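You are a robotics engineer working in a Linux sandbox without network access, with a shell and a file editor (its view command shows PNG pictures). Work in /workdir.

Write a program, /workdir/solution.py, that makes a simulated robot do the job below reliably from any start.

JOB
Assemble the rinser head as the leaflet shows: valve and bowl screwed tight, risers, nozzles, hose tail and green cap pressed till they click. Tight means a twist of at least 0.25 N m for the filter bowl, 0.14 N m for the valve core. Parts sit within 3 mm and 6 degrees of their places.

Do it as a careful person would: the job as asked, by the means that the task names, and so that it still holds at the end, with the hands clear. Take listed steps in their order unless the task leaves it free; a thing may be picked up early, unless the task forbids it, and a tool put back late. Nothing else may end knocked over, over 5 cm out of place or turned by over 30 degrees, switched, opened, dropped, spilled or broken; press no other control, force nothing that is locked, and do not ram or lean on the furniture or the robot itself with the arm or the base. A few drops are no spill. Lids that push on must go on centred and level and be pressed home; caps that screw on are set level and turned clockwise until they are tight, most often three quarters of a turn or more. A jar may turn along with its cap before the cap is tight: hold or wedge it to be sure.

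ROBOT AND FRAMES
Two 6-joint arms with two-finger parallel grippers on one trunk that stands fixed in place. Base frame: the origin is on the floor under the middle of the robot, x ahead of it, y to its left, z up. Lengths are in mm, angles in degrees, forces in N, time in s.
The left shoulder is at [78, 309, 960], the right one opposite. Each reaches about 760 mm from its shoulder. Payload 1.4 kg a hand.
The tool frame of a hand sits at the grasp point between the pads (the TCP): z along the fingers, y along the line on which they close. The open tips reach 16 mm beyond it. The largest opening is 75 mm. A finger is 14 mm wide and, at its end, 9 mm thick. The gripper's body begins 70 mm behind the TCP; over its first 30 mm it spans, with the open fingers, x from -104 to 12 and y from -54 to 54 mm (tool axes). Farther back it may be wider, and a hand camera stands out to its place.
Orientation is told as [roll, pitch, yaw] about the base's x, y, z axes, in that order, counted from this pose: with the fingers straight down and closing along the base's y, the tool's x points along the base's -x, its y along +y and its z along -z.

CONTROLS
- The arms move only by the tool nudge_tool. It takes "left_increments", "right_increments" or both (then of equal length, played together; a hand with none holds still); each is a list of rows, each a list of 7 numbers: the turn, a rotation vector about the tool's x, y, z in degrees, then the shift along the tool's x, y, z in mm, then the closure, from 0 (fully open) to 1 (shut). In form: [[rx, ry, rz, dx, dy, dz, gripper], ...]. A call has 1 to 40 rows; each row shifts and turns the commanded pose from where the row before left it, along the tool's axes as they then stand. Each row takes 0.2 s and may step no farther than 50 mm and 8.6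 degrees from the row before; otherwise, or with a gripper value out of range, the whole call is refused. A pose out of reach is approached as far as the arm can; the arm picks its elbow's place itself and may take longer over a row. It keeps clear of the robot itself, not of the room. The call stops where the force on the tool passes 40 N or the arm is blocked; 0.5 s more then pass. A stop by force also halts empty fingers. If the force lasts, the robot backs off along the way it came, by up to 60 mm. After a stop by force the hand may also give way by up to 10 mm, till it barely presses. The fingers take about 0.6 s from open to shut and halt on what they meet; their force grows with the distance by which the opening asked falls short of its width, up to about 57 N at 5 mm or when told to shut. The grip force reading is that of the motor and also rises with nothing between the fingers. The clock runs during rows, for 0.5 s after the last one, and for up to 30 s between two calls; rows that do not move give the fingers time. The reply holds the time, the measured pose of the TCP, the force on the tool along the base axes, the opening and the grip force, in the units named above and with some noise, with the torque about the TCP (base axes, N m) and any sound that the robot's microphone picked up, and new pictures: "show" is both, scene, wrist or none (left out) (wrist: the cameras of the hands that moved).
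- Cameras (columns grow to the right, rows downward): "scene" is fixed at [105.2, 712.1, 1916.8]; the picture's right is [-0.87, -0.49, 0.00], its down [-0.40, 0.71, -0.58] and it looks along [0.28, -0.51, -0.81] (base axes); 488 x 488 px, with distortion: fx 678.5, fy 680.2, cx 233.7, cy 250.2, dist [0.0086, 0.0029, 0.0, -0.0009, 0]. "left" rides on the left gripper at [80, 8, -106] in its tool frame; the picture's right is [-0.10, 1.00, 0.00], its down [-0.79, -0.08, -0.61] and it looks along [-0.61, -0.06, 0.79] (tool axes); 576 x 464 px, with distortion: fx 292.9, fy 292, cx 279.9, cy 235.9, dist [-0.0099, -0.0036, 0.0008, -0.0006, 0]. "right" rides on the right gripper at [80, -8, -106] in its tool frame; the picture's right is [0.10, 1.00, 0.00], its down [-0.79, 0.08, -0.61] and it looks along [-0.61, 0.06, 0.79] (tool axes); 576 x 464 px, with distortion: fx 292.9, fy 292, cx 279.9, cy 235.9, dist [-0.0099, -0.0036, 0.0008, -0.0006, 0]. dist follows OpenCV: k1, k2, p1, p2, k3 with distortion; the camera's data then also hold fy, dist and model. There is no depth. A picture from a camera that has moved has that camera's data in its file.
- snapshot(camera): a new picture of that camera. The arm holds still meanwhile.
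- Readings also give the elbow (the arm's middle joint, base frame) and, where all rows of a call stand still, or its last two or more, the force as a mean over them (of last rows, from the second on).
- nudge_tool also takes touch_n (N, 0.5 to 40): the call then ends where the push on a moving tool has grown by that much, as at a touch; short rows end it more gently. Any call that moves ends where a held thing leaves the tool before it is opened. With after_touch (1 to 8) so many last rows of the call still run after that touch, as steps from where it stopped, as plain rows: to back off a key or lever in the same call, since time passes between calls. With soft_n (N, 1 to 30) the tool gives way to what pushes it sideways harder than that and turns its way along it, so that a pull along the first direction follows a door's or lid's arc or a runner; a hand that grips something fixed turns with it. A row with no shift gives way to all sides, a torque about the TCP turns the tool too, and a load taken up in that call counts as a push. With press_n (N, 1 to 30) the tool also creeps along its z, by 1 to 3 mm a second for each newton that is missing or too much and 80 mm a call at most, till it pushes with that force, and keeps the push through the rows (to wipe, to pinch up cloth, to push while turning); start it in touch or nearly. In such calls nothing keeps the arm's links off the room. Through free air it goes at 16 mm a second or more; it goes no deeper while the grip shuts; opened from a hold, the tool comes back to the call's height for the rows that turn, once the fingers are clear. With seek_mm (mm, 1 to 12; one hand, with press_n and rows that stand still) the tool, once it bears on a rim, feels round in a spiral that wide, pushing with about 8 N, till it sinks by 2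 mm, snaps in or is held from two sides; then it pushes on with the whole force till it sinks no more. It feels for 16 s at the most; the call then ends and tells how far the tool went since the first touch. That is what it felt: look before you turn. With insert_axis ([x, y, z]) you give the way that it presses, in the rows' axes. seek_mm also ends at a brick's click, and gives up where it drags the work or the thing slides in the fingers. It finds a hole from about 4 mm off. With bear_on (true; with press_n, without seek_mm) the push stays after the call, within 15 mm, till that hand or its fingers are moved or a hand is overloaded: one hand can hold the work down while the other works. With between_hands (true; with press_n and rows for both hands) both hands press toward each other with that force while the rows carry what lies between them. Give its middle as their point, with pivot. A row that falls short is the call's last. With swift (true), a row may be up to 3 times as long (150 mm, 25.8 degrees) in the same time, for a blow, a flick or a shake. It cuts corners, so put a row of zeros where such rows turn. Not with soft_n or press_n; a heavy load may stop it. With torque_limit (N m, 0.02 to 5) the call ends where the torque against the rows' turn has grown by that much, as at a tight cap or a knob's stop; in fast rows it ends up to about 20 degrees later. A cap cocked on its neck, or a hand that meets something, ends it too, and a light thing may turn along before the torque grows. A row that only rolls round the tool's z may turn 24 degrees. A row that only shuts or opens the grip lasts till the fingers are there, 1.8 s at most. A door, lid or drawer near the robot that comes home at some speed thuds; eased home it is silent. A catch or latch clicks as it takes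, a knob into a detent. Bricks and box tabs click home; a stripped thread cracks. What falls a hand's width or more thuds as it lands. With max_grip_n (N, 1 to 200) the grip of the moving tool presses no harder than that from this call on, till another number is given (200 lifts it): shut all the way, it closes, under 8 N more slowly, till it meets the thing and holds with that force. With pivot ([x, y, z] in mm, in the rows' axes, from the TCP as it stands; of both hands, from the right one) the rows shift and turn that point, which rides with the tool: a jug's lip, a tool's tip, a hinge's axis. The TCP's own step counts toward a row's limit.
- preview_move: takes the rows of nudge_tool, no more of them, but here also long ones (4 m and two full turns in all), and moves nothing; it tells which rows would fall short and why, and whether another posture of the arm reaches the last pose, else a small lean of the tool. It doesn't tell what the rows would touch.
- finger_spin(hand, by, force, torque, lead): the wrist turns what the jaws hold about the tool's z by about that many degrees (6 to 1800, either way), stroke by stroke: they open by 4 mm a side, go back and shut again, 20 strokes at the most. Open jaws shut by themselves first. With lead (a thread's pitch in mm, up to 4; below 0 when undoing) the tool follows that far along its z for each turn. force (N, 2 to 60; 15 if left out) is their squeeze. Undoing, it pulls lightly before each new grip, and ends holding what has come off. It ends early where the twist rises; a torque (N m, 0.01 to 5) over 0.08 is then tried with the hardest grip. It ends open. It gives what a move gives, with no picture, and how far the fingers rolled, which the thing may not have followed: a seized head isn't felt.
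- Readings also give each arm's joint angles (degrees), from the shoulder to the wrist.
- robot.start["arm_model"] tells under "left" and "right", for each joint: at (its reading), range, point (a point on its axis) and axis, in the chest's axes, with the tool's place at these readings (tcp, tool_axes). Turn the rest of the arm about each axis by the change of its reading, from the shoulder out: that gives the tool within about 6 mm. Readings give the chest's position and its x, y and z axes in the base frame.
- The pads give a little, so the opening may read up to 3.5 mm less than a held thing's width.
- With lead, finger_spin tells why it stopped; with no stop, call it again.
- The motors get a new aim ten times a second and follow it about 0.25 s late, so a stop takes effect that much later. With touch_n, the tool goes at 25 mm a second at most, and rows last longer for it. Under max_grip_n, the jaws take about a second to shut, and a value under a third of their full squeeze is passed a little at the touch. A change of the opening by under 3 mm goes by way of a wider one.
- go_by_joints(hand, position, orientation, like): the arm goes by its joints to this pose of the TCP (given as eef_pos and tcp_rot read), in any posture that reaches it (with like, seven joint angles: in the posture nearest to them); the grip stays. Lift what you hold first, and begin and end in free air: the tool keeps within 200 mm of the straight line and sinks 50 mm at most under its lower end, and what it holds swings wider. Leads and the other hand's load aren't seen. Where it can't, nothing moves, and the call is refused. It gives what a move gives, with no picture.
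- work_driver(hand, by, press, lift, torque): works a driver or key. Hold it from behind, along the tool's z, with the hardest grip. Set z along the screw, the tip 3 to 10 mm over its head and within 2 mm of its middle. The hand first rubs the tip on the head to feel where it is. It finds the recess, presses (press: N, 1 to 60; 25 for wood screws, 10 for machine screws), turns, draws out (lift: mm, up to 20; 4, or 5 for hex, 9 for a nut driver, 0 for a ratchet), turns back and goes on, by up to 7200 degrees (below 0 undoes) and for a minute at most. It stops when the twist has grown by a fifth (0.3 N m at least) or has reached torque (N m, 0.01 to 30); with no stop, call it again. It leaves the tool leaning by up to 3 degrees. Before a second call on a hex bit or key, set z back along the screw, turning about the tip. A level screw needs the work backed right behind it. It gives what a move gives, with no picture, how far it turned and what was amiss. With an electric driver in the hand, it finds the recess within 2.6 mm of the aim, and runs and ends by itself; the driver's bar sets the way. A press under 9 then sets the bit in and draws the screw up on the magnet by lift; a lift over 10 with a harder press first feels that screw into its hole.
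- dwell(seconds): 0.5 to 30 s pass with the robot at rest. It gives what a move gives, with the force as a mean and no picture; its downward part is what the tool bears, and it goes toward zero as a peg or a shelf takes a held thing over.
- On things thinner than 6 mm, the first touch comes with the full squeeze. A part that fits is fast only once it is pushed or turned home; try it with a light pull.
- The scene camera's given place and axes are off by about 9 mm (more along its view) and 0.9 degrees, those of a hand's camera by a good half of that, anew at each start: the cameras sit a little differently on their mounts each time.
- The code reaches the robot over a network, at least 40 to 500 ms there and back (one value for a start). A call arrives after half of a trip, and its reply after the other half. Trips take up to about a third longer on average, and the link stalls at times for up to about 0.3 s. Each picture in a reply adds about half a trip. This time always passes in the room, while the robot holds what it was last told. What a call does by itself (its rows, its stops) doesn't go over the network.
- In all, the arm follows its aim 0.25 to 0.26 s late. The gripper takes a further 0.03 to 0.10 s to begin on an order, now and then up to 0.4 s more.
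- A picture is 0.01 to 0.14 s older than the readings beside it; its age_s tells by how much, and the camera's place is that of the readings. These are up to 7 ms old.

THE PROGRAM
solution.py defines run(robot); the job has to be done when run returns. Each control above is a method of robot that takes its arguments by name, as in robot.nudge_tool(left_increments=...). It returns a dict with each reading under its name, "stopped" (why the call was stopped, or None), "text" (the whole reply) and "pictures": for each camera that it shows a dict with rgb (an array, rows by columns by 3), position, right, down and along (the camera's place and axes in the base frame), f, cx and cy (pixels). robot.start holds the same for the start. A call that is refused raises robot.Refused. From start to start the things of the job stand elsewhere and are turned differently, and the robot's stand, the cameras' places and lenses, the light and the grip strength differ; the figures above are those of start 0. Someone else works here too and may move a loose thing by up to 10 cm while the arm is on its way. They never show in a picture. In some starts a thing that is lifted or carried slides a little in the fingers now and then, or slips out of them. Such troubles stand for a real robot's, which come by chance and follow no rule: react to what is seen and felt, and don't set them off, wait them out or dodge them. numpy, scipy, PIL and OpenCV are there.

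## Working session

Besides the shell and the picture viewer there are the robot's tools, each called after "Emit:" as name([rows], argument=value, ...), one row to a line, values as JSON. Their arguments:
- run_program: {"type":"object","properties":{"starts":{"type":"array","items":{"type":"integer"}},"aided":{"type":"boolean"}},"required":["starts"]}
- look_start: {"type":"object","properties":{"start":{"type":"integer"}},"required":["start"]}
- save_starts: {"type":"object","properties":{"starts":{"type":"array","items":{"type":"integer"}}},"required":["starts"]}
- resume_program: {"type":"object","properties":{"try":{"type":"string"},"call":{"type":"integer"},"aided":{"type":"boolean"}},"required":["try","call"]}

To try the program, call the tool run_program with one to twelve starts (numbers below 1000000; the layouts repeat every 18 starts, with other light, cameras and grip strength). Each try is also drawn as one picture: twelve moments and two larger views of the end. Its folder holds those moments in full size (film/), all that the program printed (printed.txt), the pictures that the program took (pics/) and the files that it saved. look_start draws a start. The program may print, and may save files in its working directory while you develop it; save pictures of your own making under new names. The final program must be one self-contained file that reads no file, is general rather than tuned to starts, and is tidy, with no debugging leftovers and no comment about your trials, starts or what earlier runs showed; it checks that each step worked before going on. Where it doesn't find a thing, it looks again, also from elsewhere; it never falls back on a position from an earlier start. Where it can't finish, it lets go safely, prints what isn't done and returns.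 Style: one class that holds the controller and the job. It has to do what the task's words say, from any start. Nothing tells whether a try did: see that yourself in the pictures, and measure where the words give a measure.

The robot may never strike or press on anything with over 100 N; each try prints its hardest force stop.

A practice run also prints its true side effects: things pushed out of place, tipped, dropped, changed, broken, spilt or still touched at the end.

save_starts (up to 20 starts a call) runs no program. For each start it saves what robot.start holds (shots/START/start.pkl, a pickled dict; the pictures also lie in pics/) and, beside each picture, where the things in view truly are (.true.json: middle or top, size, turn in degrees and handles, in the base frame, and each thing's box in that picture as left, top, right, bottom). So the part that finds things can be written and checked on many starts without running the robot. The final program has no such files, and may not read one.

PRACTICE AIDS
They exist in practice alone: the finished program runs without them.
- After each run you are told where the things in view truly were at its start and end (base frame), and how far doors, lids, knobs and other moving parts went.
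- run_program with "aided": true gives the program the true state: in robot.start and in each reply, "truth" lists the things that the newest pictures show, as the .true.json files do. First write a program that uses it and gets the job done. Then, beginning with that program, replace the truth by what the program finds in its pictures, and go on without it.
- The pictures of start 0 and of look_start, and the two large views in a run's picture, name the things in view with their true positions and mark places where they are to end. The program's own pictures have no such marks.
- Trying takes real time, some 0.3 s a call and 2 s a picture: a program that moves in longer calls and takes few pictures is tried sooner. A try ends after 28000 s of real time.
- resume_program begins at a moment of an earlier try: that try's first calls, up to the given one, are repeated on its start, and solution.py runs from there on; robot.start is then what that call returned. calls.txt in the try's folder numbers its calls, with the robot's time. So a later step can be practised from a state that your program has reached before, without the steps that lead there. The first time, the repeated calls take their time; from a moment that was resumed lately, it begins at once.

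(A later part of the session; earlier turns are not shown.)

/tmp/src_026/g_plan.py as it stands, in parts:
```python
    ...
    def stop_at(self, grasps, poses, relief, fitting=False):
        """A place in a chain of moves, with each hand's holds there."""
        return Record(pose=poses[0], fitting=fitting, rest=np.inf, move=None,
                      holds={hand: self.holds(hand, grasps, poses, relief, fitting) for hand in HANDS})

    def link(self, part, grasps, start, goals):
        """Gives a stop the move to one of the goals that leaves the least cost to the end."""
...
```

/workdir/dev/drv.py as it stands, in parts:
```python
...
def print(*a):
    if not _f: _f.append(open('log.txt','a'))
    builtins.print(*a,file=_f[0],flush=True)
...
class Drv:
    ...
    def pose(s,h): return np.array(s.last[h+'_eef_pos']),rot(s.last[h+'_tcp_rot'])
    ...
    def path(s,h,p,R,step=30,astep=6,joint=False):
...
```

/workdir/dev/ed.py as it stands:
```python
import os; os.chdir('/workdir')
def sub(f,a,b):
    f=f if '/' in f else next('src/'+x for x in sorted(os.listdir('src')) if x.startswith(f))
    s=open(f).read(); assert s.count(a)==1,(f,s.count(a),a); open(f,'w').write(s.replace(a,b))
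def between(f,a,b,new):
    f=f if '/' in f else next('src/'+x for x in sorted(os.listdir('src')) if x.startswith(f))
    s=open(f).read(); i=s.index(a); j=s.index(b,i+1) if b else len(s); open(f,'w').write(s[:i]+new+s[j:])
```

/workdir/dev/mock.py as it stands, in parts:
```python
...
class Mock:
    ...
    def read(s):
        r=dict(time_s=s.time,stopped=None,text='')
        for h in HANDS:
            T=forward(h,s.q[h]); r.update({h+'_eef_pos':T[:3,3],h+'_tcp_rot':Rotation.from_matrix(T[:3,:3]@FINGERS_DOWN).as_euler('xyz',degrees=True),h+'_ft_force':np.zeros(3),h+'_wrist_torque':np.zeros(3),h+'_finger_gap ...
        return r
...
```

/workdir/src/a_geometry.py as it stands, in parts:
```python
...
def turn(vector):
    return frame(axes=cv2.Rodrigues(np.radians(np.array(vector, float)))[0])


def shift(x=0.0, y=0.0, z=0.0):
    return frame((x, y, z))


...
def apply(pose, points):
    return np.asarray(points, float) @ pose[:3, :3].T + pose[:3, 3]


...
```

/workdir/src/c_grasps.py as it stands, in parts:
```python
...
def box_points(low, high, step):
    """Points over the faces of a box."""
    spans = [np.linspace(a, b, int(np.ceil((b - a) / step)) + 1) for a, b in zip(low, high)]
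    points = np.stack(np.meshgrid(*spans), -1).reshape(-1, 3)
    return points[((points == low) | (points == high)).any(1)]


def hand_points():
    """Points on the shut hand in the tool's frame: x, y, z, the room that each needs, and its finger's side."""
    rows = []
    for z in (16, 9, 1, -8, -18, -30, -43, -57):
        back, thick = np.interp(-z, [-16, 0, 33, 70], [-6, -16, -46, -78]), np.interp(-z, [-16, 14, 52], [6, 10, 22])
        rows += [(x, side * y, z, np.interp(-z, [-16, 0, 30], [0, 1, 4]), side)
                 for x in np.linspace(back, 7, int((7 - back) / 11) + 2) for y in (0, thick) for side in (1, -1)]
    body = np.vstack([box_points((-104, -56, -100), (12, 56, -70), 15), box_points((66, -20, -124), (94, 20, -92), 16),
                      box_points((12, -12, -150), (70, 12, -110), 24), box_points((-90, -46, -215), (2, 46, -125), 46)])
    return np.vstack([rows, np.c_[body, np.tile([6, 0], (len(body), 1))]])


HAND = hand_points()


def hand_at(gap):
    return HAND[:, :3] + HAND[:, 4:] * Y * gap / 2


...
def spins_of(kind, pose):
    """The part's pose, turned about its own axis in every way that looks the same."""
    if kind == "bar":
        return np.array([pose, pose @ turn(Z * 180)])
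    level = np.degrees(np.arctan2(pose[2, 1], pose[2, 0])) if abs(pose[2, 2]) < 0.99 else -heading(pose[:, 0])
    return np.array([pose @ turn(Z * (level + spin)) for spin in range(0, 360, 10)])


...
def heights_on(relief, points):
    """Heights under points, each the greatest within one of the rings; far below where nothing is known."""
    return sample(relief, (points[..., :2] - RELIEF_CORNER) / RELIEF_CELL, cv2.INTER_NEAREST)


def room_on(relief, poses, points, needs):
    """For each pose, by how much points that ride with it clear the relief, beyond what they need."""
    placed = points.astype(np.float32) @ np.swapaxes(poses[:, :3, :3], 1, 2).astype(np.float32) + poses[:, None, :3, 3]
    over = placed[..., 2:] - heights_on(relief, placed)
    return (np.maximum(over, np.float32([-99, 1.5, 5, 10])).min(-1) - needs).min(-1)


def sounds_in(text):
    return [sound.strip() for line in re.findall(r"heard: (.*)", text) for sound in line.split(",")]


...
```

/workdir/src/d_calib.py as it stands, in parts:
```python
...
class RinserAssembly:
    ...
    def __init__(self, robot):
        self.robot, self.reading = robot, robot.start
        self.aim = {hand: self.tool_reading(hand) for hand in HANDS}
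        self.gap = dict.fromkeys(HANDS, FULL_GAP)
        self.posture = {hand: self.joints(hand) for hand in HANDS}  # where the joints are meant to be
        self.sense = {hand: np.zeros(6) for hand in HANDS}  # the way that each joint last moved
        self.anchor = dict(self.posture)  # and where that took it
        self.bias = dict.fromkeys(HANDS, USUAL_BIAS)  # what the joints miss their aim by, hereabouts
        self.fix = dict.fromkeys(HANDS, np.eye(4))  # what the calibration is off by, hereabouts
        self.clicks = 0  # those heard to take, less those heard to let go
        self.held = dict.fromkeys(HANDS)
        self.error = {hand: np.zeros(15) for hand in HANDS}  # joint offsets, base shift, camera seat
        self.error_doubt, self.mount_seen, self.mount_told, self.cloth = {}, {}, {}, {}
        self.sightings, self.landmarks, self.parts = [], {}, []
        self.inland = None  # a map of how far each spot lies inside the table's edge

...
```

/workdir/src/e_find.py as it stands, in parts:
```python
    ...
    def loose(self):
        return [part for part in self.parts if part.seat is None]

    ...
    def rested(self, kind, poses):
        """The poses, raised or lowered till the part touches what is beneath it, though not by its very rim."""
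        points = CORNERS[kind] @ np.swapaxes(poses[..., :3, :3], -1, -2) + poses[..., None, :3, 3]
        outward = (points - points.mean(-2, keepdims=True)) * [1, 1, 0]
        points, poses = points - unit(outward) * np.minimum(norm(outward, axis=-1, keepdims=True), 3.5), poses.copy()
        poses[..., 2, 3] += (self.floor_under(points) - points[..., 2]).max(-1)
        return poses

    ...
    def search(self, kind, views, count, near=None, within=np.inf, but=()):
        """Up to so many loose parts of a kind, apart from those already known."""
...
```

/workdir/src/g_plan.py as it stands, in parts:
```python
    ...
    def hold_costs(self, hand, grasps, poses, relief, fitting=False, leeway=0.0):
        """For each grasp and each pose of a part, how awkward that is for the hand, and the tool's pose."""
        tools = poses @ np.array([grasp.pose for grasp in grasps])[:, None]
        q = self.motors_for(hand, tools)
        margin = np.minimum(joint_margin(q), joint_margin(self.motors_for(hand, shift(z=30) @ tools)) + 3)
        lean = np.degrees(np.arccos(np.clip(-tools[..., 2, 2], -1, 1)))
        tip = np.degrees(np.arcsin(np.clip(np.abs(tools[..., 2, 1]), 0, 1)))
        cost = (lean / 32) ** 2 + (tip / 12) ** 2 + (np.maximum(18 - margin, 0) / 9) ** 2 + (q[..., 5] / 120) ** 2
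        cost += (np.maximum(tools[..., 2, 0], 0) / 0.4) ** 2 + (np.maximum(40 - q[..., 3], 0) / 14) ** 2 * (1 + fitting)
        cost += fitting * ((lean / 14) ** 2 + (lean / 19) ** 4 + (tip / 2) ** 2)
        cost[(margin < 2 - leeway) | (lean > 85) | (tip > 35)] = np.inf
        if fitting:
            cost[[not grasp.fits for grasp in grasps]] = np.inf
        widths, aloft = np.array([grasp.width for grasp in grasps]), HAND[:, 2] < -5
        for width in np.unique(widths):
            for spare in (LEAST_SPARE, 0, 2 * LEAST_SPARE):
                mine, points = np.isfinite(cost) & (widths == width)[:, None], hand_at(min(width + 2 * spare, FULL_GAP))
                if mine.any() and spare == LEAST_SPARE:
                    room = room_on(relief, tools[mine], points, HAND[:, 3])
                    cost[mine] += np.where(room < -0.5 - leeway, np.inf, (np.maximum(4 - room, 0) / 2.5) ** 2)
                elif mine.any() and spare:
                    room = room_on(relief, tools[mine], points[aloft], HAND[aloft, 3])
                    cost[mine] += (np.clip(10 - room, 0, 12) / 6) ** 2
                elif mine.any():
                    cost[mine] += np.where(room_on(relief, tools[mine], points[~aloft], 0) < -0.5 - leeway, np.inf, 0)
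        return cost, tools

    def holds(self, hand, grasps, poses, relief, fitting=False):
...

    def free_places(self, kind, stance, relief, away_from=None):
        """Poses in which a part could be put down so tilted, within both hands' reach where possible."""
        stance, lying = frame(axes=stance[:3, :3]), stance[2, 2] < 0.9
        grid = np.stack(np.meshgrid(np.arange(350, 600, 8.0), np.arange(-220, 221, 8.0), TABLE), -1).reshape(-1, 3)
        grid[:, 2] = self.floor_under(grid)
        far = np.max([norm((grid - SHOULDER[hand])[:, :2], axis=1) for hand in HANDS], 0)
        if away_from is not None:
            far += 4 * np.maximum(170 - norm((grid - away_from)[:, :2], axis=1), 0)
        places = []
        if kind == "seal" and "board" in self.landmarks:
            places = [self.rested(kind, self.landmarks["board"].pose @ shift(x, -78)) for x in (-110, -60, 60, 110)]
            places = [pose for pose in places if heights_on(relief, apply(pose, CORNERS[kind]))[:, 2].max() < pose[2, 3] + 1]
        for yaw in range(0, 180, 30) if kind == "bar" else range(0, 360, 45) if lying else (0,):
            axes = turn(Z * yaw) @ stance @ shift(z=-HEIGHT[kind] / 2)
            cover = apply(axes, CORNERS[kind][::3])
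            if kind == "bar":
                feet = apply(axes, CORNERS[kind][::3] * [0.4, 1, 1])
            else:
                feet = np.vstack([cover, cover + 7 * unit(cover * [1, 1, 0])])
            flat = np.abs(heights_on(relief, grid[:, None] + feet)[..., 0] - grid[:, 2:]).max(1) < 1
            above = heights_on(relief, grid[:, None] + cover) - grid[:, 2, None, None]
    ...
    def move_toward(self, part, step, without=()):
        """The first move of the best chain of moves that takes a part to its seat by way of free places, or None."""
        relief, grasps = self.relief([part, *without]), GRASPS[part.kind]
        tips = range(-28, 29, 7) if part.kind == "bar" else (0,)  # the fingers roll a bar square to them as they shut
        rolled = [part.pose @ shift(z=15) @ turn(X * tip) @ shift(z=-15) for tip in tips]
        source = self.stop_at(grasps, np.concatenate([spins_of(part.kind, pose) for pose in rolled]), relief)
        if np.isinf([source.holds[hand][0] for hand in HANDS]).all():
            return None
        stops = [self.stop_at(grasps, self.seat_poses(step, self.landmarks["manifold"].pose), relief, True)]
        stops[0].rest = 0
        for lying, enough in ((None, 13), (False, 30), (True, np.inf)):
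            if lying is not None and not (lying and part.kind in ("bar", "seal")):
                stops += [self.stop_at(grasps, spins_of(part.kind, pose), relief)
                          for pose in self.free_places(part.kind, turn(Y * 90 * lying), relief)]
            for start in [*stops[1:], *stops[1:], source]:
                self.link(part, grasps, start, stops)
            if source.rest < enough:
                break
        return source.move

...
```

```bash
cd /workdir; cat src/e_find.py; sed -n 1,203p src/b_shapes.py | grep -v "^$" | cut -c1-150
```

```text
    # ------------------------------------------------------------ finding the parts

    def things(self, but=()):
        return [thing for thing in [*self.landmarks.values(), *self.parts] if all(thing is not b for b in but)]

    def loose(self):
        return [part for part in self.parts if part.seat is None]

    def fitted(self):
        return [part for part in self.parts if part.seat is not None]

    def floor_under(self, points):
        """Height of the table, the board or the manifold under each point."""
        floor = np.full(points.shape[:-1], TABLE)
        for thing in self.landmarks.values():
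            local = apply(inv(thing.pose), points)
            for solid in (s for s in SHAPES[thing.kind] if s.radii is None):
                over = (np.abs(local - solid.middle)[..., :2] < solid.half[:2] - 1).all(-1)
                floor = np.where(over, np.maximum(floor, TABLE + solid.middle[2] + solid.half[2]), floor)
        return floor

    def rested(self, kind, poses):
        """The poses, raised or lowered till the part touches what is beneath it, though not by its very rim."""
        points = CORNERS[kind] @ np.swapaxes(poses[..., :3, :3], -1, -2) + poses[..., None, :3, 3]
        outward = (points - points.mean(-2, keepdims=True)) * [1, 1, 0]
        points, poses = points - unit(outward) * np.minimum(norm(outward, axis=-1, keepdims=True), 3.5), poses.copy()
        poses[..., 2, 3] += (self.floor_under(points) - points[..., 2]).max(-1)
        return poses

    def likely_spots(self, kind, views, count, near=None, within=np.inf, but=()):
        """Places on the bench where the views agree on a part's colour, the likeliest first."""
        cell = 4.0
        xs, ys = (np.arange(low + 8, high - 8, cell) for low, high in BENCH.T)
        if near is not None:
            xs, ys = xs[np.abs(xs - near[0]) < within + 30], ys[np.abs(ys - near[1]) < within + 30]
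        grid = np.stack(np.meshgrid(xs, ys, TABLE), -1)[:, :, 0]
        grid[..., 2] = self.floor_under(grid)
        votes = 0
        for height in {min(RADIUS[kind], HEIGHT[kind] / 2), HEIGHT[kind] / 2}:
            points, total, seen = grid + Z * height, 0, 0.5
            for view in views:
                pixels = pixels_of(view, points)
                weight = sample(view.bench, pixels, cv2.INTER_NEAREST) * (300 / norm(points - view.eye[:3, 3], axis=-1))
                total, seen = total + weight * share_of(view, COLOUR[KEY_COLOUR[kind]], pixels), seen + weight
            level = total / seen
            for thing in self.things(but):
                if thing.kind != "board":
                    level[distance_to(SHAPES[thing.kind], apply(inv(thing.pose), points)) < 4] = 0
            votes = np.maximum(votes, level)
        blur = (0.8 if kind == "seal" else 0.35) * SIZE[kind] / cell
        votes = cv2.GaussianBlur(votes ** 2, (0, 0), blur) - 0.8 * cv2.GaussianBlur(votes ** 2, (0, 0), 2.5 * blur)
        peaks = (votes == cv2.dilate(votes, np.ones((5, 5)))) & (votes > 0.008) & (inland_at(self.inland, grid) > 3)
        if near is not None:
            peaks &= norm(grid[..., :2] - near[:2], axis=-1) < within
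        return grid[peaks][np.argsort(-votes[peaks])[:count]]

    def best_views(self, views, point, count):
        """The views that show a point and its surroundings best."""
        def worth(view):
            pixels = pixels_of(view, point + 15 * ring(8))
            return sample(view.bench, pixels, cv2.INTER_NEAREST).mean() / norm(point - view.eye[:3, 3])

        return [view for view in sorted(views, key=worth, reverse=True)[:count] if worth(view) > 0]

    def refined(self, kind, pose, views, screens, lean=0.0):
        """A resting part fitted to its edges near a pose, free to lean by about so much."""
        def fitted(pose, reaches):
            for rounds in (reaches[:-2], reaches[-2:]):
                pose = pose if lean else self.rested(kind, pose)
                middle = apply(pose, Z * HEIGHT[kind] / 2)
                fit = fit_shape(SHAPES[kind], views, lambda x: frame(middle) @ twist(x) @ frame(-middle) @ pose,
                                [6, 6, 3 if lean else 1.2, lean + 0.01, lean + 0.01, 10], rounds, screens)
                pose = fit.pose
            return rated(kind, fit, views, screens)

        fits = [fitted(pose, (9, 4, 3, 2, 1.5))]
        if kind in SHINY:
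            middle, span = apply(pose, Z * HEIGHT[kind] / 2), np.arange(-9, 9.1, 1.2)
            places = np.array([frame(middle + [dx, dy, 0]) for dx in span for dy in span])
            rows = [places @ turn(Z * yaw) @ frame(-middle) @ pose for yaw in ((0,) if pose[2, 2] > 0.99 else (-9, 0, 9))]
            fits.append(fitted(np.concatenate(rows)[match_map(kind, rows, views, screens).argmax()], (3, 2, 1.5)))
        fit = max(fits, key=lambda fit: fit.score)
        score = fit.score + (0.4 * jet_shown(fit.pose, views) if kind == "nozzle" else 0)
        return Record(kind=kind, pose=fit.pose, seat=None, lost=False, net=fit.net, score=score)

    def screens_near(self, spot, size, but):
        return [thing for thing in self.things(but)
                if thing.kind != "board" and norm(middle_of(thing) - spot) < SIZE[thing.kind] + size + 60]

    def identify(self, kind, views, spot, but=()):
        """The pose near a spot in which a part of this kind suits the views best, or None."""
        views, screens = self.best_views(views, spot + Z * 10, 4), self.screens_near(spot, SIZE[kind], but)
        steps = np.arange(-3, 4) * np.clip(SIZE[kind] / 8, 3, 6)
        places = np.array([frame(spot + [dx, dy, 0]) for dx in steps for dy in steps])
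        tries = []
        for tilt in TILTS[kind] if views else ():
            yaws = range(0, 180, 6) if kind == "bar" else range(0, 360, 20) if tilt % 180 else (0,)
            for yaw in yaws[:len(yaws) // 2] if tilt and kind in BOTH_WAYS_UP else yaws:
                poses = self.rested(kind, places @ turn(Z * yaw) @ turn(Y * tilt) @ shift(z=-HEIGHT[kind] / 2))
                net = colour_match(kind, poses, views, screens)[0]
                tries.append((net.max(), tilt, poses[net.argmax()]))
        tries.sort(key=lambda attempt: -attempt[0])
        chosen = []
        for net, tilt, pose in tries:
            alike = [angle_between(pose[:3, 2], other[:3, 2]) for other_tilt, other in chosen if other_tilt == tilt]
            if net > 0.5 * tries[0][0] > 0 and len(alike) < 2 and min(alike, default=180) > 70:
                chosen.append((tilt, pose))
        fits = [self.refined(kind, pose, views, screens) for _, pose in chosen]
        most = max([fit.net for fit in fits] + [1])
        best = max(fits, key=lambda fit: fit.score + 0.5 * fit.net / most + 0.05 * fit.pose[2, 2], default=None)
        if best and kind != "seal":
            leaning = self.refined(kind, best.pose, views, screens, 2.5 if kind == "bar" else 6)
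            if leaning.score > best.score + 0.12 and angle_between(leaning.pose[:3, 2], best.pose[:3, 2]) > 1.5:
                return leaning
        return best

    def search(self, kind, views, count, near=None, within=np.inf, but=()):
        """Up to so many loose parts of a kind, apart from those already known."""
        fits, found, least = [], [], LEAST_SCORE.get(kind, 0.9)
        for spot in self.likely_spots(kind, views, count + 8, near, within, but):
            fits += [fit for fit in [self.identify(kind, views, spot, but)] if fit and fit.score > least]
            found = []
            for fit in sorted(fits, key=lambda fit: -fit.score):
                points = apply(fit.pose, SKIN[kind].points)
                others = [thing for thing in self.things(but) + found if thing.kind != "board"]
                if all(np.mean(distance_to(SHAPES[o.kind], apply(inv(o.pose), points)) < 1) < 0.12 for o in others):
                    found.append(fit)
            if sum(fit.score > least + 0.35 for fit in found) >= count:
                break
        return found[:count]
# ---------------------------------------------------------------- the shapes of things
TABLE = 740.0
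BENCH = np.array([[300.0, -480.0], [700.0, 520.0]])  # the stretch that the arms work on, as far as it is table
def block(colour, size, at):
    """A box whose underside has its middle at the given point."""
    half = np.array(size) / 2
    return Record(colour=colour, half=half, middle=at + half * Z, radii=None)
def drum(colour, low, high, radii, bore=0.0, at=(0.0, 0.0)):
    """An upright cylinder or cone, with a bore; with no height it is only a mark on a face."""
    radii = np.ones(2) * radii
    half = np.array([radii.max(), radii.max(), (high - low) / 2])
    return Record(colour=colour, half=half, middle=np.r_[at, (low + high) / 2], radii=radii, bore=bore, round=False)
def hoop(colour, radius, cord):
    """A level ring of round cord."""
    return Record(**{**vars(drum(colour, 0, 2 * cord, radius + cord, radius - cord)), "round": True})
DECK = 24.6  # height of the manifold's top face
RISER_PORTS = ((-60.0, 46.0), (60.0, 46.0))
HOSE_PORT, VALVE_BOSS, NECK = (-90.0, -35.0), (-22.0, -35.0), (68.0, -35.0)
BAR_HOLES = (-75.0, -25.0, 25.0, 75.0)
SHAPES = {
    "manifold": [block("grey", (239.3, 149.5, 20.6), (0, 0, DECK - 20.6)),
                 *(drum("blue", DECK, DECK + 1.8, 12.4, 8.2, port) for port in RISER_PORTS),
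                 drum("blue", DECK, DECK + 1.8, 10.35, 6.1, HOSE_PORT),
                 drum("brass", DECK, DECK + 6.3, 11.25, 7.4, VALVE_BOSS),
                 drum("grey", DECK, DECK + 11, 18.35, 15.7, NECK), drum("grey", DECK, DECK + 14.4, 5.45, 0, NECK)],
    "board": [block("wood", (299.5, 209.6, 9), (0, 0, 0)), block("wood", (290, 39.8, 16.6), (0, -78, 9)),
              block("wood", (9.5, 56, 7.5), (0, 0, 9)),
              *(drum("brown", 25.6, 25.6, r, 0, (50 * k - 125, -78)) for k, r in enumerate([5.7] * 4 + [6.6, 7.6]))],
    "bar": [block("blue", (195.4, 25.4, 25.4), (0, 0, 0.3)), *(drum("navy", 26, 26, 5.35, 0, (x, 0)) for x in BAR_HOLES)],
    "riser": [drum("white", 0, 60, 8, 4.7)],
    "nozzle": [drum("yellow", 0, 8.2, 4.85), drum("yellow", 8.2, 18, 9.1), drum("yellow", 18, 25, (9.1, 5)),
               drum("black", 25, 25, 1.05)],
    "seal": [hoop("red", 21.7, 2.1)],
    "cartridge": [drum("blue", 0, 2.2, 14.8, 6.05), drum("white", 2.2, 57.8, 14.6), drum("blue", 57.8, 60, 14.8, 6.05)],
    "bowl": [drum("black", 0, 12, 24.9, 20), drum("glass", 12, 61.3, 23.7), drum("glass", 61.3, 64, (23.7, 21.2))],
    "core": [drum("steel", 0, 15, 6.85), drum("steel", 15, 28.9, 12.1), drum("steel", 28.9, 38.6, 4),
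             drum("steel", 38.6, 40, (4, 3))],
    "cap": [drum("green", 0, 10, 8.6), drum("green", 10, 18, 17.3), drum("green", 18, 21, (17.3, 15))],
    "tail": [drum("brass", 0, 14, 5.9), drum("brass", 14, 26.6, 9.9), drum("brass", 26.6, 46, 5.7, 2.9)],
}
LANDMARKS = ("manifold", "board")
PARTS = {"bar": 1, "seal": 1, "cap": 1, "nozzle": 4, "cartridge": 1, "riser": 2, "bowl": 1, "tail": 1, "core": 1}
KEY_COLOUR = {"bar": "blue", "seal": "red", "cap": "green", "nozzle": "yellow", "cartridge": "white", "riser": "white",
              "bowl": "glass", "tail": "brass", "core": "steel"}
TILTS = {"bar": (0,), "seal": (0,), "cap": (0, 49, 180), "nozzle": (0, 90, 122, 180), "cartridge": (0, 90),
         "riser": (0, 90), "bowl": (0, 90, 180), "tail": (0, 90), "core": (0, 71, 90, 126)}  # how each can rest
BOTH_WAYS_UP = ("riser", "cartridge", "seal")
SHINY = ("core", "tail", "bowl")  # these take on the colours round them, so their edges count for more
LEAST_SCORE = {"core": 0.45, "bowl": 0.55, "tail": 0.7}  # these show their colour less plainly than the others
HEIGHT = {kind: max(s.middle[2] + s.half[2] for s in shape) for kind, shape in SHAPES.items()}
RADIUS = {kind: max(s.half[1] for s in shape) for kind, shape in SHAPES.items()}
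SIZE = {kind: norm([max(s.half[0] for s in shape), RADIUS[kind] * (shape[0].radii is None), HEIGHT[kind] / 2]) + 1
        for kind, shape in SHAPES.items()}
def middle_of(thing):
    return apply(thing.pose, Z * HEIGHT[thing.kind] / 2)
def distance_to(shape, points):
    """Signed distance from points, given in the shape's own frame, to its surface."""
    nearest = np.full(points.shape[:-1], np.inf)
    for solid in shape:
        local = points - solid.middle
        if solid.radii is None:
            over = np.abs(local) - solid.half
        elif solid.half[2] > 0:
            out = np.hypot(local[..., 0], local[..., 1])
            wall = out - np.interp(local[..., 2], [-solid.half[2], solid.half[2]], solid.radii)
            if solid.bore:
                wall = np.maximum(wall, solid.bore - out)
            over = np.stack([wall, np.abs(local[..., 2]) - solid.half[2]], -1)
            if solid.round:
                over = norm(over + solid.half[2], axis=-1, keepdims=True) - solid.half[2]
        else:
            continue
        nearest = np.minimum(nearest, norm(np.maximum(over, 0), axis=-1) + np.minimum(over.max(-1), 0))
    return nearest
def edges_of(solid, eye):
    """Yields runs of points on the edges of a solid as seen from the eye, their tangents, and the ways into it."""
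    def line(a, b):
        count = int(np.clip(norm(b - a) / 2.5, 2, 24))
        points = a + (b - a) * (np.arange(count)[:, None] + 0.5) / count
        return points, np.tile(unit(b - a), (count, 1)), solid.middle - points
    if solid.radii is None:
        for axis, a, b in itertools.product(range(3), (-1, 1), (-1, 1)):
            if solid.half[axis] > 6:
                yield line(*[solid.middle + solid.half * np.roll([end, a, b], axis) for end in (-1, 1)])
        return
    if solid.round:
        cord, tangents = solid.middle + ring(40) * (solid.bore + solid.half[2]), np.cross(Z, ring(40))
        for aside in np.multiply.outer((-1, 1), unit(np.cross(tangents, eye - cord))):
            yield cord + solid.half[2] * aside, tangents, -aside
        return
    ends = [solid.middle - Z * solid.half[2], solid.middle + Z * solid.half[2]]
    for end, radius in list(zip(ends, solid.radii))[:2 if solid.half[2] else 1]:
        for size in filter(None, (radius, solid.bore)):
            spokes = ring(int(np.clip(2.5 * size, 12, 40)))
            yield end + size * spokes, np.cross(Z, spokes), solid.middle - end - (2 * size - radius - solid.bore) * spokes
    local = eye - solid.middle
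    if solid.half[2] > 2:
        slope = (solid.radii[1] - solid.radii[0]) / (2 * solid.half[2])
        grazing = (solid.radii.mean() + slope * local[2]) / max(norm(local[:2]), 1e-6)
        if abs(grazing) < 1:
            for sense in (-1, 1):
                spoke = turn(Z * (heading(local) + sense * np.degrees(np.arccos(grazing))))[:3, 0]
                yield line(ends[0] + spoke * solid.radii[0], ends[1] + spoke * solid.radii[1])
def hidden_by(shape, points, eye, steps=(0.8, 2, 3.5, 5.5, 8, 11, 15, 20, 26, 34, 45)):
    rays = points[:, None] + unit(eye - points)[:, None] * np.array(steps)[:, None]
    return distance_to([solid for solid in shape if solid.colour != "glass"], rays).min(1) < -0.2
def outline(shape, eye):
    """The visible edges of a shape: points, tangents, the ways into their solid, and its colour."""
    runs = [(*run, np.full(len(run[0]), COLOUR[solid.colour])) for solid in shape for run in edges_of(solid, eye)]
    fields = [np.concatenate(field) for field in zip(*runs)]
    seen = ~hidden_by(shape, fields[0], eye)
    return [field[seen] for field in fields]
def skin_of(shape, count):
    """About so many points spread over a shape's surface, with normals scaled by area, and colours."""
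    solids = [solid for solid in shape if solid.half[2] > 0]
    step = np.sqrt(sum(7 * solid.half @ np.roll(solid.half, 1) for solid in solids) / count)
    def spread(half):
        number = max(int(round(2 * half / step)), 1)
        return (np.arange(number) + 0.5) * 2 * half / number - half, 2 * half / number
    rows = []
    for solid in solids:
        patches = []
        if solid.radii is None:
            for axis, sense in itertools.product(range(3), (-1, 1)):
                depth, (us, du), (vs, dv) = solid.half[axis], *map(spread, np.roll(solid.half, -axis)[1:])
                patches += [(np.roll([sense * depth, u, v], axis), np.roll(X, axis) * sense * du * dv)
                            for u in us for v in vs]
        else:
            heights, tall = spread(solid.half[2])
            taper = (solid.radii[0] - solid.radii[1]) / (2 * solid.half[2])
            bands = [(solid.radii.mean() - taper * z, z, tall, taper * tall) for z in heights]
            for sense, radius in zip((-1, 1), solid.radii):
                offsets, wide = spread((radius - solid.bore) / 2)
                bands += [((radius + solid.bore) / 2 + r, sense * solid.half[2], 0, sense * wide) for r in offsets]
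            for radius, z, out, up in bands:
                spokes = ring(max(int(2 * np.pi * radius / step), 4))
                patches += [(s * radius + Z * z, (s * out + Z * up) * 2 * np.pi * radius / len(spokes)) for s in spokes]
        rows += [(solid.middle + point, normal, COLOUR[solid.colour]) for point, normal in patches]
    points, normals, colours = map(np.array, zip(*rows))
    outside = distance_to(shape, points + 0.3 * unit(normals)) > 0
    return Record(points=points[outside], normals=normals[outside], colours=colours[outside])
def hull_of(solid):
    """The corners of a solid, a round one taken as a polygon."""
    if solid.radii is None:
        return solid.middle + solid.half * list(itertools.product((-1, 1), repeat=3))
    return np.vstack([solid.middle + Z * end * solid.half[2] + ring(24) * r for end, r in zip((-1, 1), solid.radii)])
def corners_of(shape):
    """Points along the edges of a shape, among them those that it can rest on."""
    return np.vstack([np.vstack([run[0] for run in edges_of(solid, solid.middle)]) if solid.radii is None
                      else hull_of(solid) for solid in shape if solid.half[2] > 0])
SKIN = {kind: skin_of(SHAPES[kind], 200) for kind in PARTS}
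CORNERS = {kind: corners_of(SHAPES[kind]) for kind in PARTS}
# One finger at no opening, in the tool's frame: its outer edge nearest the camera, its inner edge farthest from it.
FINGER_OUTER = np.array([[6.8, 2.5, 13.9], [7.2, 7.1, -13.5], [8.5, 21.6, -52.0], [5.8, 23.7, -66.2]])
FINGER_INNER = np.array([[4.7, 0.0, 14.5], [-4.4, 0.0, 14.4], [-16.5, -0.2, 0.1], [-45.6, 1.6, -33.2]])
def finger_edges(gap):
    share = np.linspace(0.12, 0.88, 7)[:, None]
    points, tangents = [], []
    for side, corners in itertools.product((1, -1), (FINGER_OUTER, FINGER_INNER)):
        corners = (corners + Y * gap / 2) * [1, side, 1]
        for a, b in zip(corners, corners[1:]):
            points.append(a + (b - a) * share)
            tangents.append(np.tile(unit(b - a), (len(share), 1)))
    for side in (1, -1):
        points.append([(FINGER_OUTER[0] * [1, 0.5, 1] + Y * gap / 2) * [1, side, 1]] * 2)
        tangents.append([Y] * 2)
    return np.vstack(points), np.vstack(tangents)
```

```bash
cd /workdir; grep -n "BENCH" src/*.py | cut -c1-170; python3 - <<'E'
import re
s=open('src/c_vision.py').read()
for name in ('over_bench','colour_match','rated','match_map','jet_shown','whole','fit_shape','screened','inland_at','clear_of_gripper'):
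    m=re.search(r'^def '+name+r'\(.*?(?=^\S)',s,re.S|re.M)
    if m: print(m.group(0).rstrip()+'\n')
print(re.findall(r'^def (\w+)',s,re.M))
E
cat dev/plantest.py; python3 dev/moved.py 027_start4 | head
```

```text
src/b_shapes.py:4:BENCH = np.array([[300.0, -480.0], [700.0, 520.0]])  # the stretch that the arms work on, as far as it is table
src/c_vision.py:50:    return sample(inland, (points[..., :2] - BENCH[0] + 40) / 4)
src/c_vision.py:59:    inside = ((hits > BENCH[0]) & (hits < BENCH[1])).all(-1)
src/c_vision.py:65:    xs, ys = (np.arange(low, high, 6.0) for low, high in BENCH.T)
src/c_vision.py:347:    xs, ys = (np.arange(low - 40, high + 40, cell) for low, high in BENCH.T)
src/e_find.py:33:        xs, ys = (np.arange(low + 8, high - 8, cell) for low, high in BENCH.T)
src/g_plan.py:6:        heights = np.tile(np.clip(TABLE + 2 * (xs - BENCH[1, 0]), TABLE, 1010), (700, 1)).astype(np.float32)
def over_bench(view, inland):
    """1 where the picture shows the bench or something with the bench behind it."""
    rows, columns = np.mgrid[:view.rgb.shape[0], :view.rgb.shape[1]].astype(np.float32)
    rays = np.dstack([(columns - view.centre[0]) / view.focal[0], (rows - view.centre[1]) / view.focal[1],
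                      np.ones_like(rows)]) @ view.eye[:3, :3].T
    hits = view.eye[:2, 3] + rays[..., :2] * (view.eye[2, 3] - TABLE) / np.maximum(-rays[..., 2:], 1e-3)
    inside = ((hits > BENCH[0]) & (hits < BENCH[1])).all(-1)
    return view.clear * (inside if inland is None else inside & (inland_at(inland, hits) > 0)).astype(np.uint8)

def colour_match(kind, poses, views, screens=()):
    """How well the views' colours suit a part at each of the poses, which differ in their place only.

    Returns the net area that matches, in square mm a view, and the area that shows.
    """
    skin, net, area = SKIN[kind], np.zeros(len(poses)), 0.0
    pose = poses[len(poses) // 2]
    for view in views:
        eye = apply(inv(pose), view.eye[:3, 3])
        facing = (skin.normals * unit(eye - skin.points)).sum(1)
        shown = np.flatnonzero(facing > 0)
        shown = shown[~hidden_by(SHAPES[kind], skin.points[shown], eye, (2, 6, 12, 22))]
        shown = shown[~screened(screens, apply(pose, skin.points[shown]), view)]
        pixels = pixels_of(view, skin.points[shown] @ pose[:3, :3].T + poses[:, None, :3, 3])
        share = np.zeros(pixels.shape[:2])
        for colour in np.unique(skin.colours[shown]):
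            mine = skin.colours[shown] == colour
            share[:, mine] = share_of(view, colour, pixels[:, mine])
        weight = sample(view.bench, pixels, cv2.INTER_NEAREST) * facing[shown]
        net += ((np.minimum(1.4 * share, 1) - 0.45) * weight).sum(1) / 0.55 / len(views)
        area += weight[len(poses) // 2].sum() / len(views)
    return net, area

def rated(kind, fit, views, screens=()):
    """Adds to a part's fit a score from its edges and colours, which is 2 at best."""
    net, area = colour_match(kind, fit.pose[None], views, screens)
    colour = net[0] / (area + 15) - 2 * colour_spill(kind, fit.pose, views)
    fit.net, fit.score = net[0], fit.quality + (max(colour, fit.quality - 0.7) if kind in SHINY else colour)
    return fit

def match_map(kind, rows, views, screens=()):
    """How well edges and colours suit a part at each pose in some rows of poses, each row turned in one way."""
    def match(poses):
        net, area = colour_match(kind, poses, views, screens)
        return edge_match(kind, poses, views, screens) + (0.12 if kind in SHINY else 0.5) * net / (area + 15)

    return np.array([match(poses) for poses in rows])

def jet_shown(pose, views):
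    """Whether a nozzle's dark hole shows where it should: up to 0.7 if it does, down to -0.3 if not."""
    total = 0.0
    for view in views:
        top = pose @ shift(z=HEIGHT["nozzle"])
        hole = pixels_of(view, apply(top, np.vstack([ring(8) * radius for radius in (0, 0.7, 1.4)])))
        if angle_between(view.eye[:3, 3] - top[:3, 3], top[:3, 2]) < 65 and is_clear(view, hole).all():
            face = np.median(sample(view.rgb, pixels_of(view, apply(top, 3.2 * ring(12))))[:, :2].sum(1))
            darkness = 1 - sample(view.rgb, hole)[:, :2].sum(1).min() / max(face, 1)
            total += np.clip(darkness * norm(view.eye[:3, 3] - top[:3, 3]) / 65, 0, 1) - 0.3
    return total / len(views)

def whole(view):
    """The view with all of its clear part counted as bench."""
    return Record(**{**vars(view), "bench": view.clear})

def fit_shape(shape, views, pose_of, doubt, reaches, screens=()):
    """Fits a shape to the edges in the views.

    pose_of(x) is its pose for the parameters x, whose doubt is a covariance or a list of spreads. Each reach,
    in pixels, is one round of looking for edges. Screens are other things that may hide it. Where there are
    several views, each may slip a little. The result holds the pose, the parameters with their information
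    matrix, and how many edge points were looked for and how many matched.
    """
    count = len(doubt)
    prior = np.eye(count + 2 * len(views)) * (0.5 if len(views) > 1 else 1e4)
    prior[:count, :count] = inv(doubt if np.ndim(doubt) == 2 else np.diag(np.square(doubt)))
    x, information, matched, sought = np.zeros(len(prior)), prior, 0, 0
    for reach in reaches:
        pose, moves = slopes_of(lambda change: pose_of(x[:count] + change).ravel(), count)
        pose, rows = pose.reshape(4, 4), []
        for index, view in enumerate(views):
            to_camera, slip = inv(view.eye), slice(count + 2 * index, count + 2 * index + 2)
            points, tangents, inward, colours = outline(shape, apply(inv(pose), view.eye[:3, 3]))
            pixels, normals = normals_of(view, to_camera @ pose, points, tangents)
            keep = is_clear(view, pixels) & ~screened(screens, apply(pose, points), view)
            if keep.sum() < 4:
                continue
            points, inward, colours, pixels, normals = (a[keep] for a in (points, inward, colours, pixels, normals))
            inside = project(view, apply(to_camera @ pose, points + 0.05 * inward)) - pixels
            normals = normals * np.where((inside * normals).sum(1) > 0, -1, 1)[:, None]
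            if reach > 3:
                offset, weight = colour_edges(view, pixels + x[slip], normals, colours, reach)
            else:
                offset, weight = contrast_edges(view, pixels + x[slip], normals, reach)
            slopes = np.zeros((len(points), len(x)))
            for k in range(count):
                moved = project(view, apply(to_camera @ (pose + 0.01 * moves[:, k].reshape(4, 4)), points))
                slopes[:, k] = ((moved - pixels) * normals).sum(1) / 0.01
            slopes[:, slip] = normals
            rows.append((slopes, offset, weight))
        if not rows:
            break
        slopes, offsets, weights = map(np.concatenate, zip(*rows))
        change = np.zeros(len(x))
        for scale in (reach, reach / 2, reach / 3, reach / 4, reach / 4):
            trust = weights / (1 + ((slopes @ change - offsets) / scale) ** 2) / max(reach / 2, 0.8) ** 2
            information = slopes.T @ (slopes * trust[:, None]) + prior
            change = np.linalg.solve(information, slopes.T @ (trust * offsets) - prior @ x)
        x = x + change
        matched, sought = (weights * (np.abs(slopes @ change - offsets) < 0.8)).sum(), len(offsets)
    return Record(pose=pose_of(x[:count]), x=x[:count], doubt=inv(information)[:count, :count],
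                  matched=matched, sought=sought, quality=matched / max(sought, 10))

def screened(things, points, view):
    """Which of the points one of the things hides from the view."""
    hidden, eye = np.zeros(len(points), bool), view.eye[:3, 3]
    rays = unit(eye - points)
    for thing in things:
        offset = middle_of(thing) - points
        along = np.maximum((offset * rays).sum(1), 0)
        near = ~hidden & (norm(offset - along[:, None] * rays, axis=1) < SIZE[thing.kind])
        if near.any():
            local = inv(thing.pose)
            steps = np.maximum(along[near, None] + np.arange(-SIZE[thing.kind], SIZE[thing.kind], 4), 2)
            probes = apply(local, points[near, None] + rays[near, None] * steps[..., None])
            hidden[near] = distance_to(SHAPES[thing.kind], probes).min(1) < 0.5
    return hidden

def inland_at(inland, points):
    """How far points lie inside the table's edge, from the map of that."""
    return sample(inland, (points[..., :2] - BENCH[0] + 40) / 4)

def clear_of_gripper(view, mount, margin=7):
    """1 where the picture shows the room, 0 where it shows the hand."""
    mask = np.zeros(view.rgb.shape[:2], np.uint8)
    mask[3:-3, 3:-3] = 1
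    for side in (1, -1):
        corners = (np.vstack([FINGER_OUTER, FINGER_INNER[::-1]]) + Y * view.gap / 2) * [1, side, 1]
        polygon = np.round(project(view, apply(inv(mount), corners))).astype(np.int32)
        cv2.fillPoly(mask, [polygon], 0)
        cv2.polylines(mask, [polygon], True, 0, 2 * margin)
    mask[int(project(view, apply(inv(mount), FINGER_OUTER[2]))[1]):] = 0
    return mask

['project', 'pixels_of', 'sample', 'is_clear', 'share_of', 'clear_of_gripper', 'inland_at', 'over_bench', 'cloth_colour', 'colour_features', 'colour_shares', 'normals_of', 'strongest', 'contrast_edges', 'colour_edges', 'fit_shape', 'screened', 'colour_match', 'edge_field', 'edge_match', 'match_map', 'rated', 'whole', 'silhouette', 'colour_spill', 'jet_shown', 'fit_mount', 'plan_view', 'search_flat', 'marks_shown']
exec(open('/workdir/dev/boot.py').read())
def truth_pose(t):
    k=t['kind']
    if t['tilt']<1: return upright(t)
    R=turn(Z*t['yaw'])@turn(Y*t['tilt']); return frame(t['centre'])@R@shift(z=-HEIGHT[k]/2)
def seats(M): return [(t.kind,M@frame(t.place+Z*t.slack)) for t in LEAFLET]
def desc(T): return f"{round(np.degrees(np.arccos(-T[2,2]*.999999))*np.sign(T[2,0]))}"+(f"/{np.degrees(np.arcsin(abs(T[2,1]))):.0f}" if abs(T[2,1])>.05 else '')
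def one(s):
    J,V,T=pickle.load(open(f'/workdir/cache/{s}.pkl','rb')); t0=time.time(); out=''; J.fix=dict.fromkeys(HANDS,np.eye(4))
    J.parts=[Record(kind=t['kind'],pose=truth_pose(t),seat=None) for t in T if t['kind'] in PARTS]
    for p in J.parts:
        if abs(p.pose[2,2]-1)>1e-4: p.pose=J.rested(p.kind,p.pose)
    for st in LEAFLET:
        out+=f' {st.kind[:1] if st.kind in ("riser","nozzle") else st.kind[:3]}:'
        for n in range(6):
            try: m=J.next_move(st)
            except Setback: out+='FAIL'; m=Record(part=[p for p in J.loose() if p.kind==st.kind][0]); break
            out+=(f'({m.part.kind})' if m.part.kind!=st.kind else '' if any(g is m.grasp for g in GRASPS[st.kind]) else '(any)')+f"{m.hand[0].upper()}{desc(m.pick)}"+(f">{desc(m.place@m.grasp.pose)}" if abs((m.place@m.grasp.pose-m.pick)[2,2])>.02 else '')+('' if m.final else ','); m.part.pose=m.place
            if m.final: break
        m.part.pose=J.landmarks['manifold'].pose@frame(st.place); m.part.seat=st.place
    print(s,f'{time.time()-t0:.0f}s',out,flush=True)
if __name__=='__main__': pmap(one,[int(a) for a in sys.argv[1:]] or range(18))
4: 109-127 bar[-1,7,0]
```

```bash
cd /workdir; cp -r src /tmp/src_027; cat > /tmp/e1.py <<'E'
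exec(open('/workdir/dev/ed.py').read())
between('c_grasps','def hand_points','HAND = hand_points','''def hand_points():
    """Points on the shut hand in the tool's frame: x, y, z, the room that each needs, and its finger's side."""
    rows = []
    for z in (16, 10, 4, -2, -8, -14, -20, -26, -32, -38, -44, -50):
        back = np.interp(-z, [-16, 0, 15, 30, 38, 50], [-6, -18, -37, -64, -79, -99])
        thick = np.interp(-z, [-16, 14, 38, 48], [6, 10, 19, 25])
        outer = np.linspace(back, 7, int((7 - back) / 15) + 2 if z % 12 == 4 else 2)
        spots = [(7, 0), (back, 0), *((x, thick) for x in outer), *[(back, thick / 2)] * (z < -25)]
        rows += [(x, side * y, z, np.interp(-z, [-16, 0, 30], [0, 1, 3]), side) for x, y in spots for side in (1, -1)]
    body = np.vstack([box_points((-104, -56, -100), (12, 56, -70), 20), box_points((66, -18, -124), (88, 18, -92), 18),
                      box_points((12, -12, -150), (70, 12, -110), 30), box_points((-90, -46, -215), (2, 46, -125), 46)])
    body = body[(body[:, 2] > -75) | (body[:, 2] < -95) | (body[:, 0] > 60)]
    return np.vstack([rows, np.c_[body, np.tile([5, 0], (len(body), 1))]])


''')
sub('g_plan','''        heights = np.tile(np.clip(TABLE + 2 * (xs - BENCH[1, 0]), TABLE, 1010), (700, 1)).astype(np.float32)''',
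'''        stand = max([FAR_SIDE, *(apply(part.pose, CORNERS[part.kind])[:, 0].max() + 12 for part in self.loose())])
        heights = np.tile(np.clip(TABLE + 2 * (xs - stand), TABLE, 1010), (700, 1)).astype(np.float32)''')
sub('b_shapes','''[700.0, 520.0]])  # the stretch that the arms work on, as far as it is table
''','''[750.0, 520.0]])  # the stretch that the arms reach, as far as it is table
FAR_SIDE = 700.0  # the leaflet's stand may begin here
''')
sub('g_plan','''        widths, aloft = np.array([grasp.width for grasp in grasps]), HAND[:, 2] < -5
        for width in np.unique(widths):
            for spare in (LEAST_SPARE, 0, 2 * LEAST_SPARE):
                mine, points = np.isfinite(cost) & (widths == width)[:, None], hand_at(min(width + 2 * spare, FULL_GAP))
                if mine.any() and spare == LEAST_SPARE:
                    room = room_on(relief, tools[mine], points, HAND[:, 3])
                    cost[mine] += np.where(room < -0.5 - leeway, np.inf, (np.maximum(4 - room, 0) / 2.5) ** 2)
                elif mine.any() and spare:
                    room = room_on(relief, tools[mine], points[aloft], HAND[aloft, 3])
                    cost[mine] += (np.clip(10 - room, 0, 12) / 6) ** 2
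                elif mine.any():
                    cost[mine] += np.where(room_on(relief, tools[mine], points[~aloft], 0) < -0.5 - leeway, np.inf, 0)
        return cost, tools
''','''        for spoilt in self.spoilt[hand]:
            near = norm(tools[..., :3, 3] - spoilt[:3, 3], axis=-1) < 20
            cost += 7 * (near & ((tools[..., :3, :3] * spoilt[:3, :3]).sum((-1, -2)) > 2.9))
        widths = np.array([grasp.width for grasp in grasps])
        for width in np.unique(widths):
            mine = np.isfinite(cost) & (widths == width)[:, None]
            cost[mine] += crowding(relief, tools[mine], width, leeway)
        return cost, tools
''')
sub('c_grasps','''def sounds_in(text):''','''def crowding(relief, tools, width, leeway):
    """For each pose of the tool round a part so wide, the cost of what stands near the hand; endless where it hits."""
    cost, tips = np.zeros(len(tools)), HAND[:, 2] > 5
    for spare, which, wanted, scale, least in ((LEAST_SPARE, tips, 4, 2.5, -0.5), (0, tips, 0, 9, -0.5),
                                               (LEAST_SPARE, ~tips, 9, 4, -0.5), (9, HAND[:, 4] * ~tips != 0, 6, 5, -99)):
        free = np.isfinite(cost)
        if free.any():
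            room = room_on(relief, tools[free], hand_at(min(width + 2 * spare, FULL_GAP))[which], HAND[which, 3])
            cost[free] += np.where(room < least - leeway, np.inf, (np.clip(wanted - room, 0, 12) / scale) ** 2)
    return cost


def sounds_in(text):''')
sub('g_plan','''        places = []
        if kind == "seal" and "board" in self.landmarks:
            places = [self.rested(kind, self.landmarks["board"].pose @ shift(x, -78)) for x in (-110, -60, 60, 110)]
            places = [pose for pose in places if heights_on(relief, apply(pose, CORNERS[kind]))[:, 2].max() < pose[2, 3] + 1]
''','''        places = self.rack_places(kind, relief) if kind == "seal" else []
''')
sub('g_plan','''    def free_places(self''','''    def rack_places(self, kind, relief):
        """Poses in which a part could stand between the holes of the board's rack, with room for the hand round it."""
        if "board" not in self.landmarks or kind in ("bar", "bowl"):
            return []
        places = [self.rested(kind, self.landmarks["board"].pose @ shift(x, -78)) for x in (-100, -50, 50, 100)]
        return [pose for pose in places if heights_on(relief, apply(pose, CORNERS[kind]))[:, 2].max() < pose[2, 3] + 1]

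    def free_places(self''')
between('g_plan','        for lying, enough in ((None','        return source.move','''        stages = ((13, list), (24, lambda: self.free_places(part.kind, np.eye(4), relief)),
                  (34, lambda: self.rack_places(part.kind, relief)),
                  (0, lambda: self.free_places(part.kind, turn(Y * 90), relief)))
        for enough, places in stages[:2 if part.kind in ("bar", "seal") else 4]:
            stops += [self.stop_at(grasps, spins_of(part.kind, pose), relief) for pose in places()]
            for start in [*stops[1:], *stops[1:], source]:
                self.link(part, grasps, start, stops)
            if source.rest < enough:
                break
''')
sub('d_calib','''        self.held = dict.fromkeys(HANDS)
''','''        self.excused = 0  # clicks that no pressing would bring
        self.held = dict.fromkeys(HANDS)
        self.goal, self.spoilt = dict(PARK), {hand: [] for hand in HANDS}  # poses aimed at; those that went badly
''')
E
python3 /tmp/e1.py; python3 - <<'E'
import sys; sys.path.insert(0,'dev')
from ed import *
sub('dev/plantest.py',"J.fix=dict.fromkeys(HANDS,np.eye(4))","J.fix=dict.fromkeys(HANDS,np.eye(4)); J.spoilt={h:[] for h in HANDS}")
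sub('dev/plantest.py',"""+('' if m.final else ',')""","""+('^' if m.place[2,3]>TABLE+20 and not m.final else '')+(f'[{m.cost:.0f}]' if m.cost>40 else '')+('' if m.final else ',')""")
E
export OMP_NUM_THREADS=1 OPENBLAS_NUM_THREADS=1; python3 -c "
exec(open('/workdir/dev/boot.py').read()); print(len(HAND), (HAND[:,4]!=0).sum())"; time timeout 560 python3 dev/plantest.py 0 1 5 6 11 12 14 3 4 8
```

```text
306 138
0 12s  r:R0 r:L-23,R0 bar:L0^,R0 n:R0 n:R0 n:R-15 n:L-23,R0 sea:L0^,R0 car:L-8,R0 bow:R-38,R0 cor:L-30,R0 cap:L-38,R0 tai:L0,R-8
1 17s  r:L-8,R0 r:L-30,R0 bar:L-5,R0 n:L-8,R0 n:L-8,R0 n:R-25/10[45],R-45^,R15 n:(cartridge)L-30,L-38,R-8 sea:L0^,R-23 car:R0 bow:L-30,R0 cor:L-38,R-8 cap:R8 tai:R0
5 24s  r:R0 r:L-38,R8 bar:L0/7^,R-10 n:R0 n:L-8,R-23 n:L-15,R-8 n:L-8[66],R-15[53],L-45^[41],R0 sea:L0^,R0 car:L-8,R0 bow:L-40/10>-45,R0 cor:L-8,R-8 cap:L-8,R-8 tai:R-30,R-8
6 23s  r:R0 r:L-45,R0 bar:L-12/7^,R0 n:R0 n:R0 n:R-30,R0 n:L-12/10[66],R-15[52],R-45^,R0 sea:L0^,R0 car:L-30,R0 bow:L-15,R0 cor:R8 cap:R8 tai:L-30,R0
11 22s  r:L-30,R8 r:L0 bar:L-20 n:R0 n:L0 n:L15 n:(any)L-30,R-48>-18/10[73],L-15[54],L-45^,L0 sea:L0 car:R-38,L0 bow:R-38,L0 cor:L-30 cap:R8 tai:L0,R0
14 29s  r:L-15,R-23 r:L0,R0 bar:L0^,R-20 n:L0^,R30 n:L-8,R-8 n:L-23,R15 n:R-40>-10[72],L-8[56],L-45^[41],R0 sea:L0^,R0 car:R0 bow:R0 cor:L-30,R-8 cap:L-30,R-8 tai:R0
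12 58s  r:R-23 r:L0,R8 bar:L-33/14>-30^,R-10 n:R23 n:L0,R0 n:L0,R8 n:(any)L0,(cartridge)L-15,L14/8>-23,L-45^,R0 sea:L15 car:L-15,R0 bow:L-15,R0 cor:L0,R-23 cap:L0,R-23 tai:L0[56],R-38>53^[45],R-30
3 17s  r:R-38,R0 r:L-8,R0 bar:L0/21>0^,R-7/7 n:R0 n:L-8,R-8 n:L-8,R-8 n:L-8,R-8 sea:L-15^,R0 car:R8 bow:L-23,R0 cor:R0 cap:R0 tai:R-30,R0
4 14s  r:R0 r:L-8,R0 bar:L-12/7^,R-7/7 n:R0 n:L-30,R-8 n:L-8,R-8 n:L-8,R-8 sea:L0^,R0 car:R0 bow:R-30,R0 cor:R-23 cap:R0 tai:R0
8 14s  r:R-38,R-23 r:L-30,R0 bar:L-12/7^,R-10 n:R23 n:R-15 n:L-8,R-15 n:L-15,R-8 sea:R8 car:L0,R0 bow:R0 cor:R-38,R0 cap:R0 tai:R-23
real	2m1.130s
user	3m21.158s
sys	0m10.752s
```

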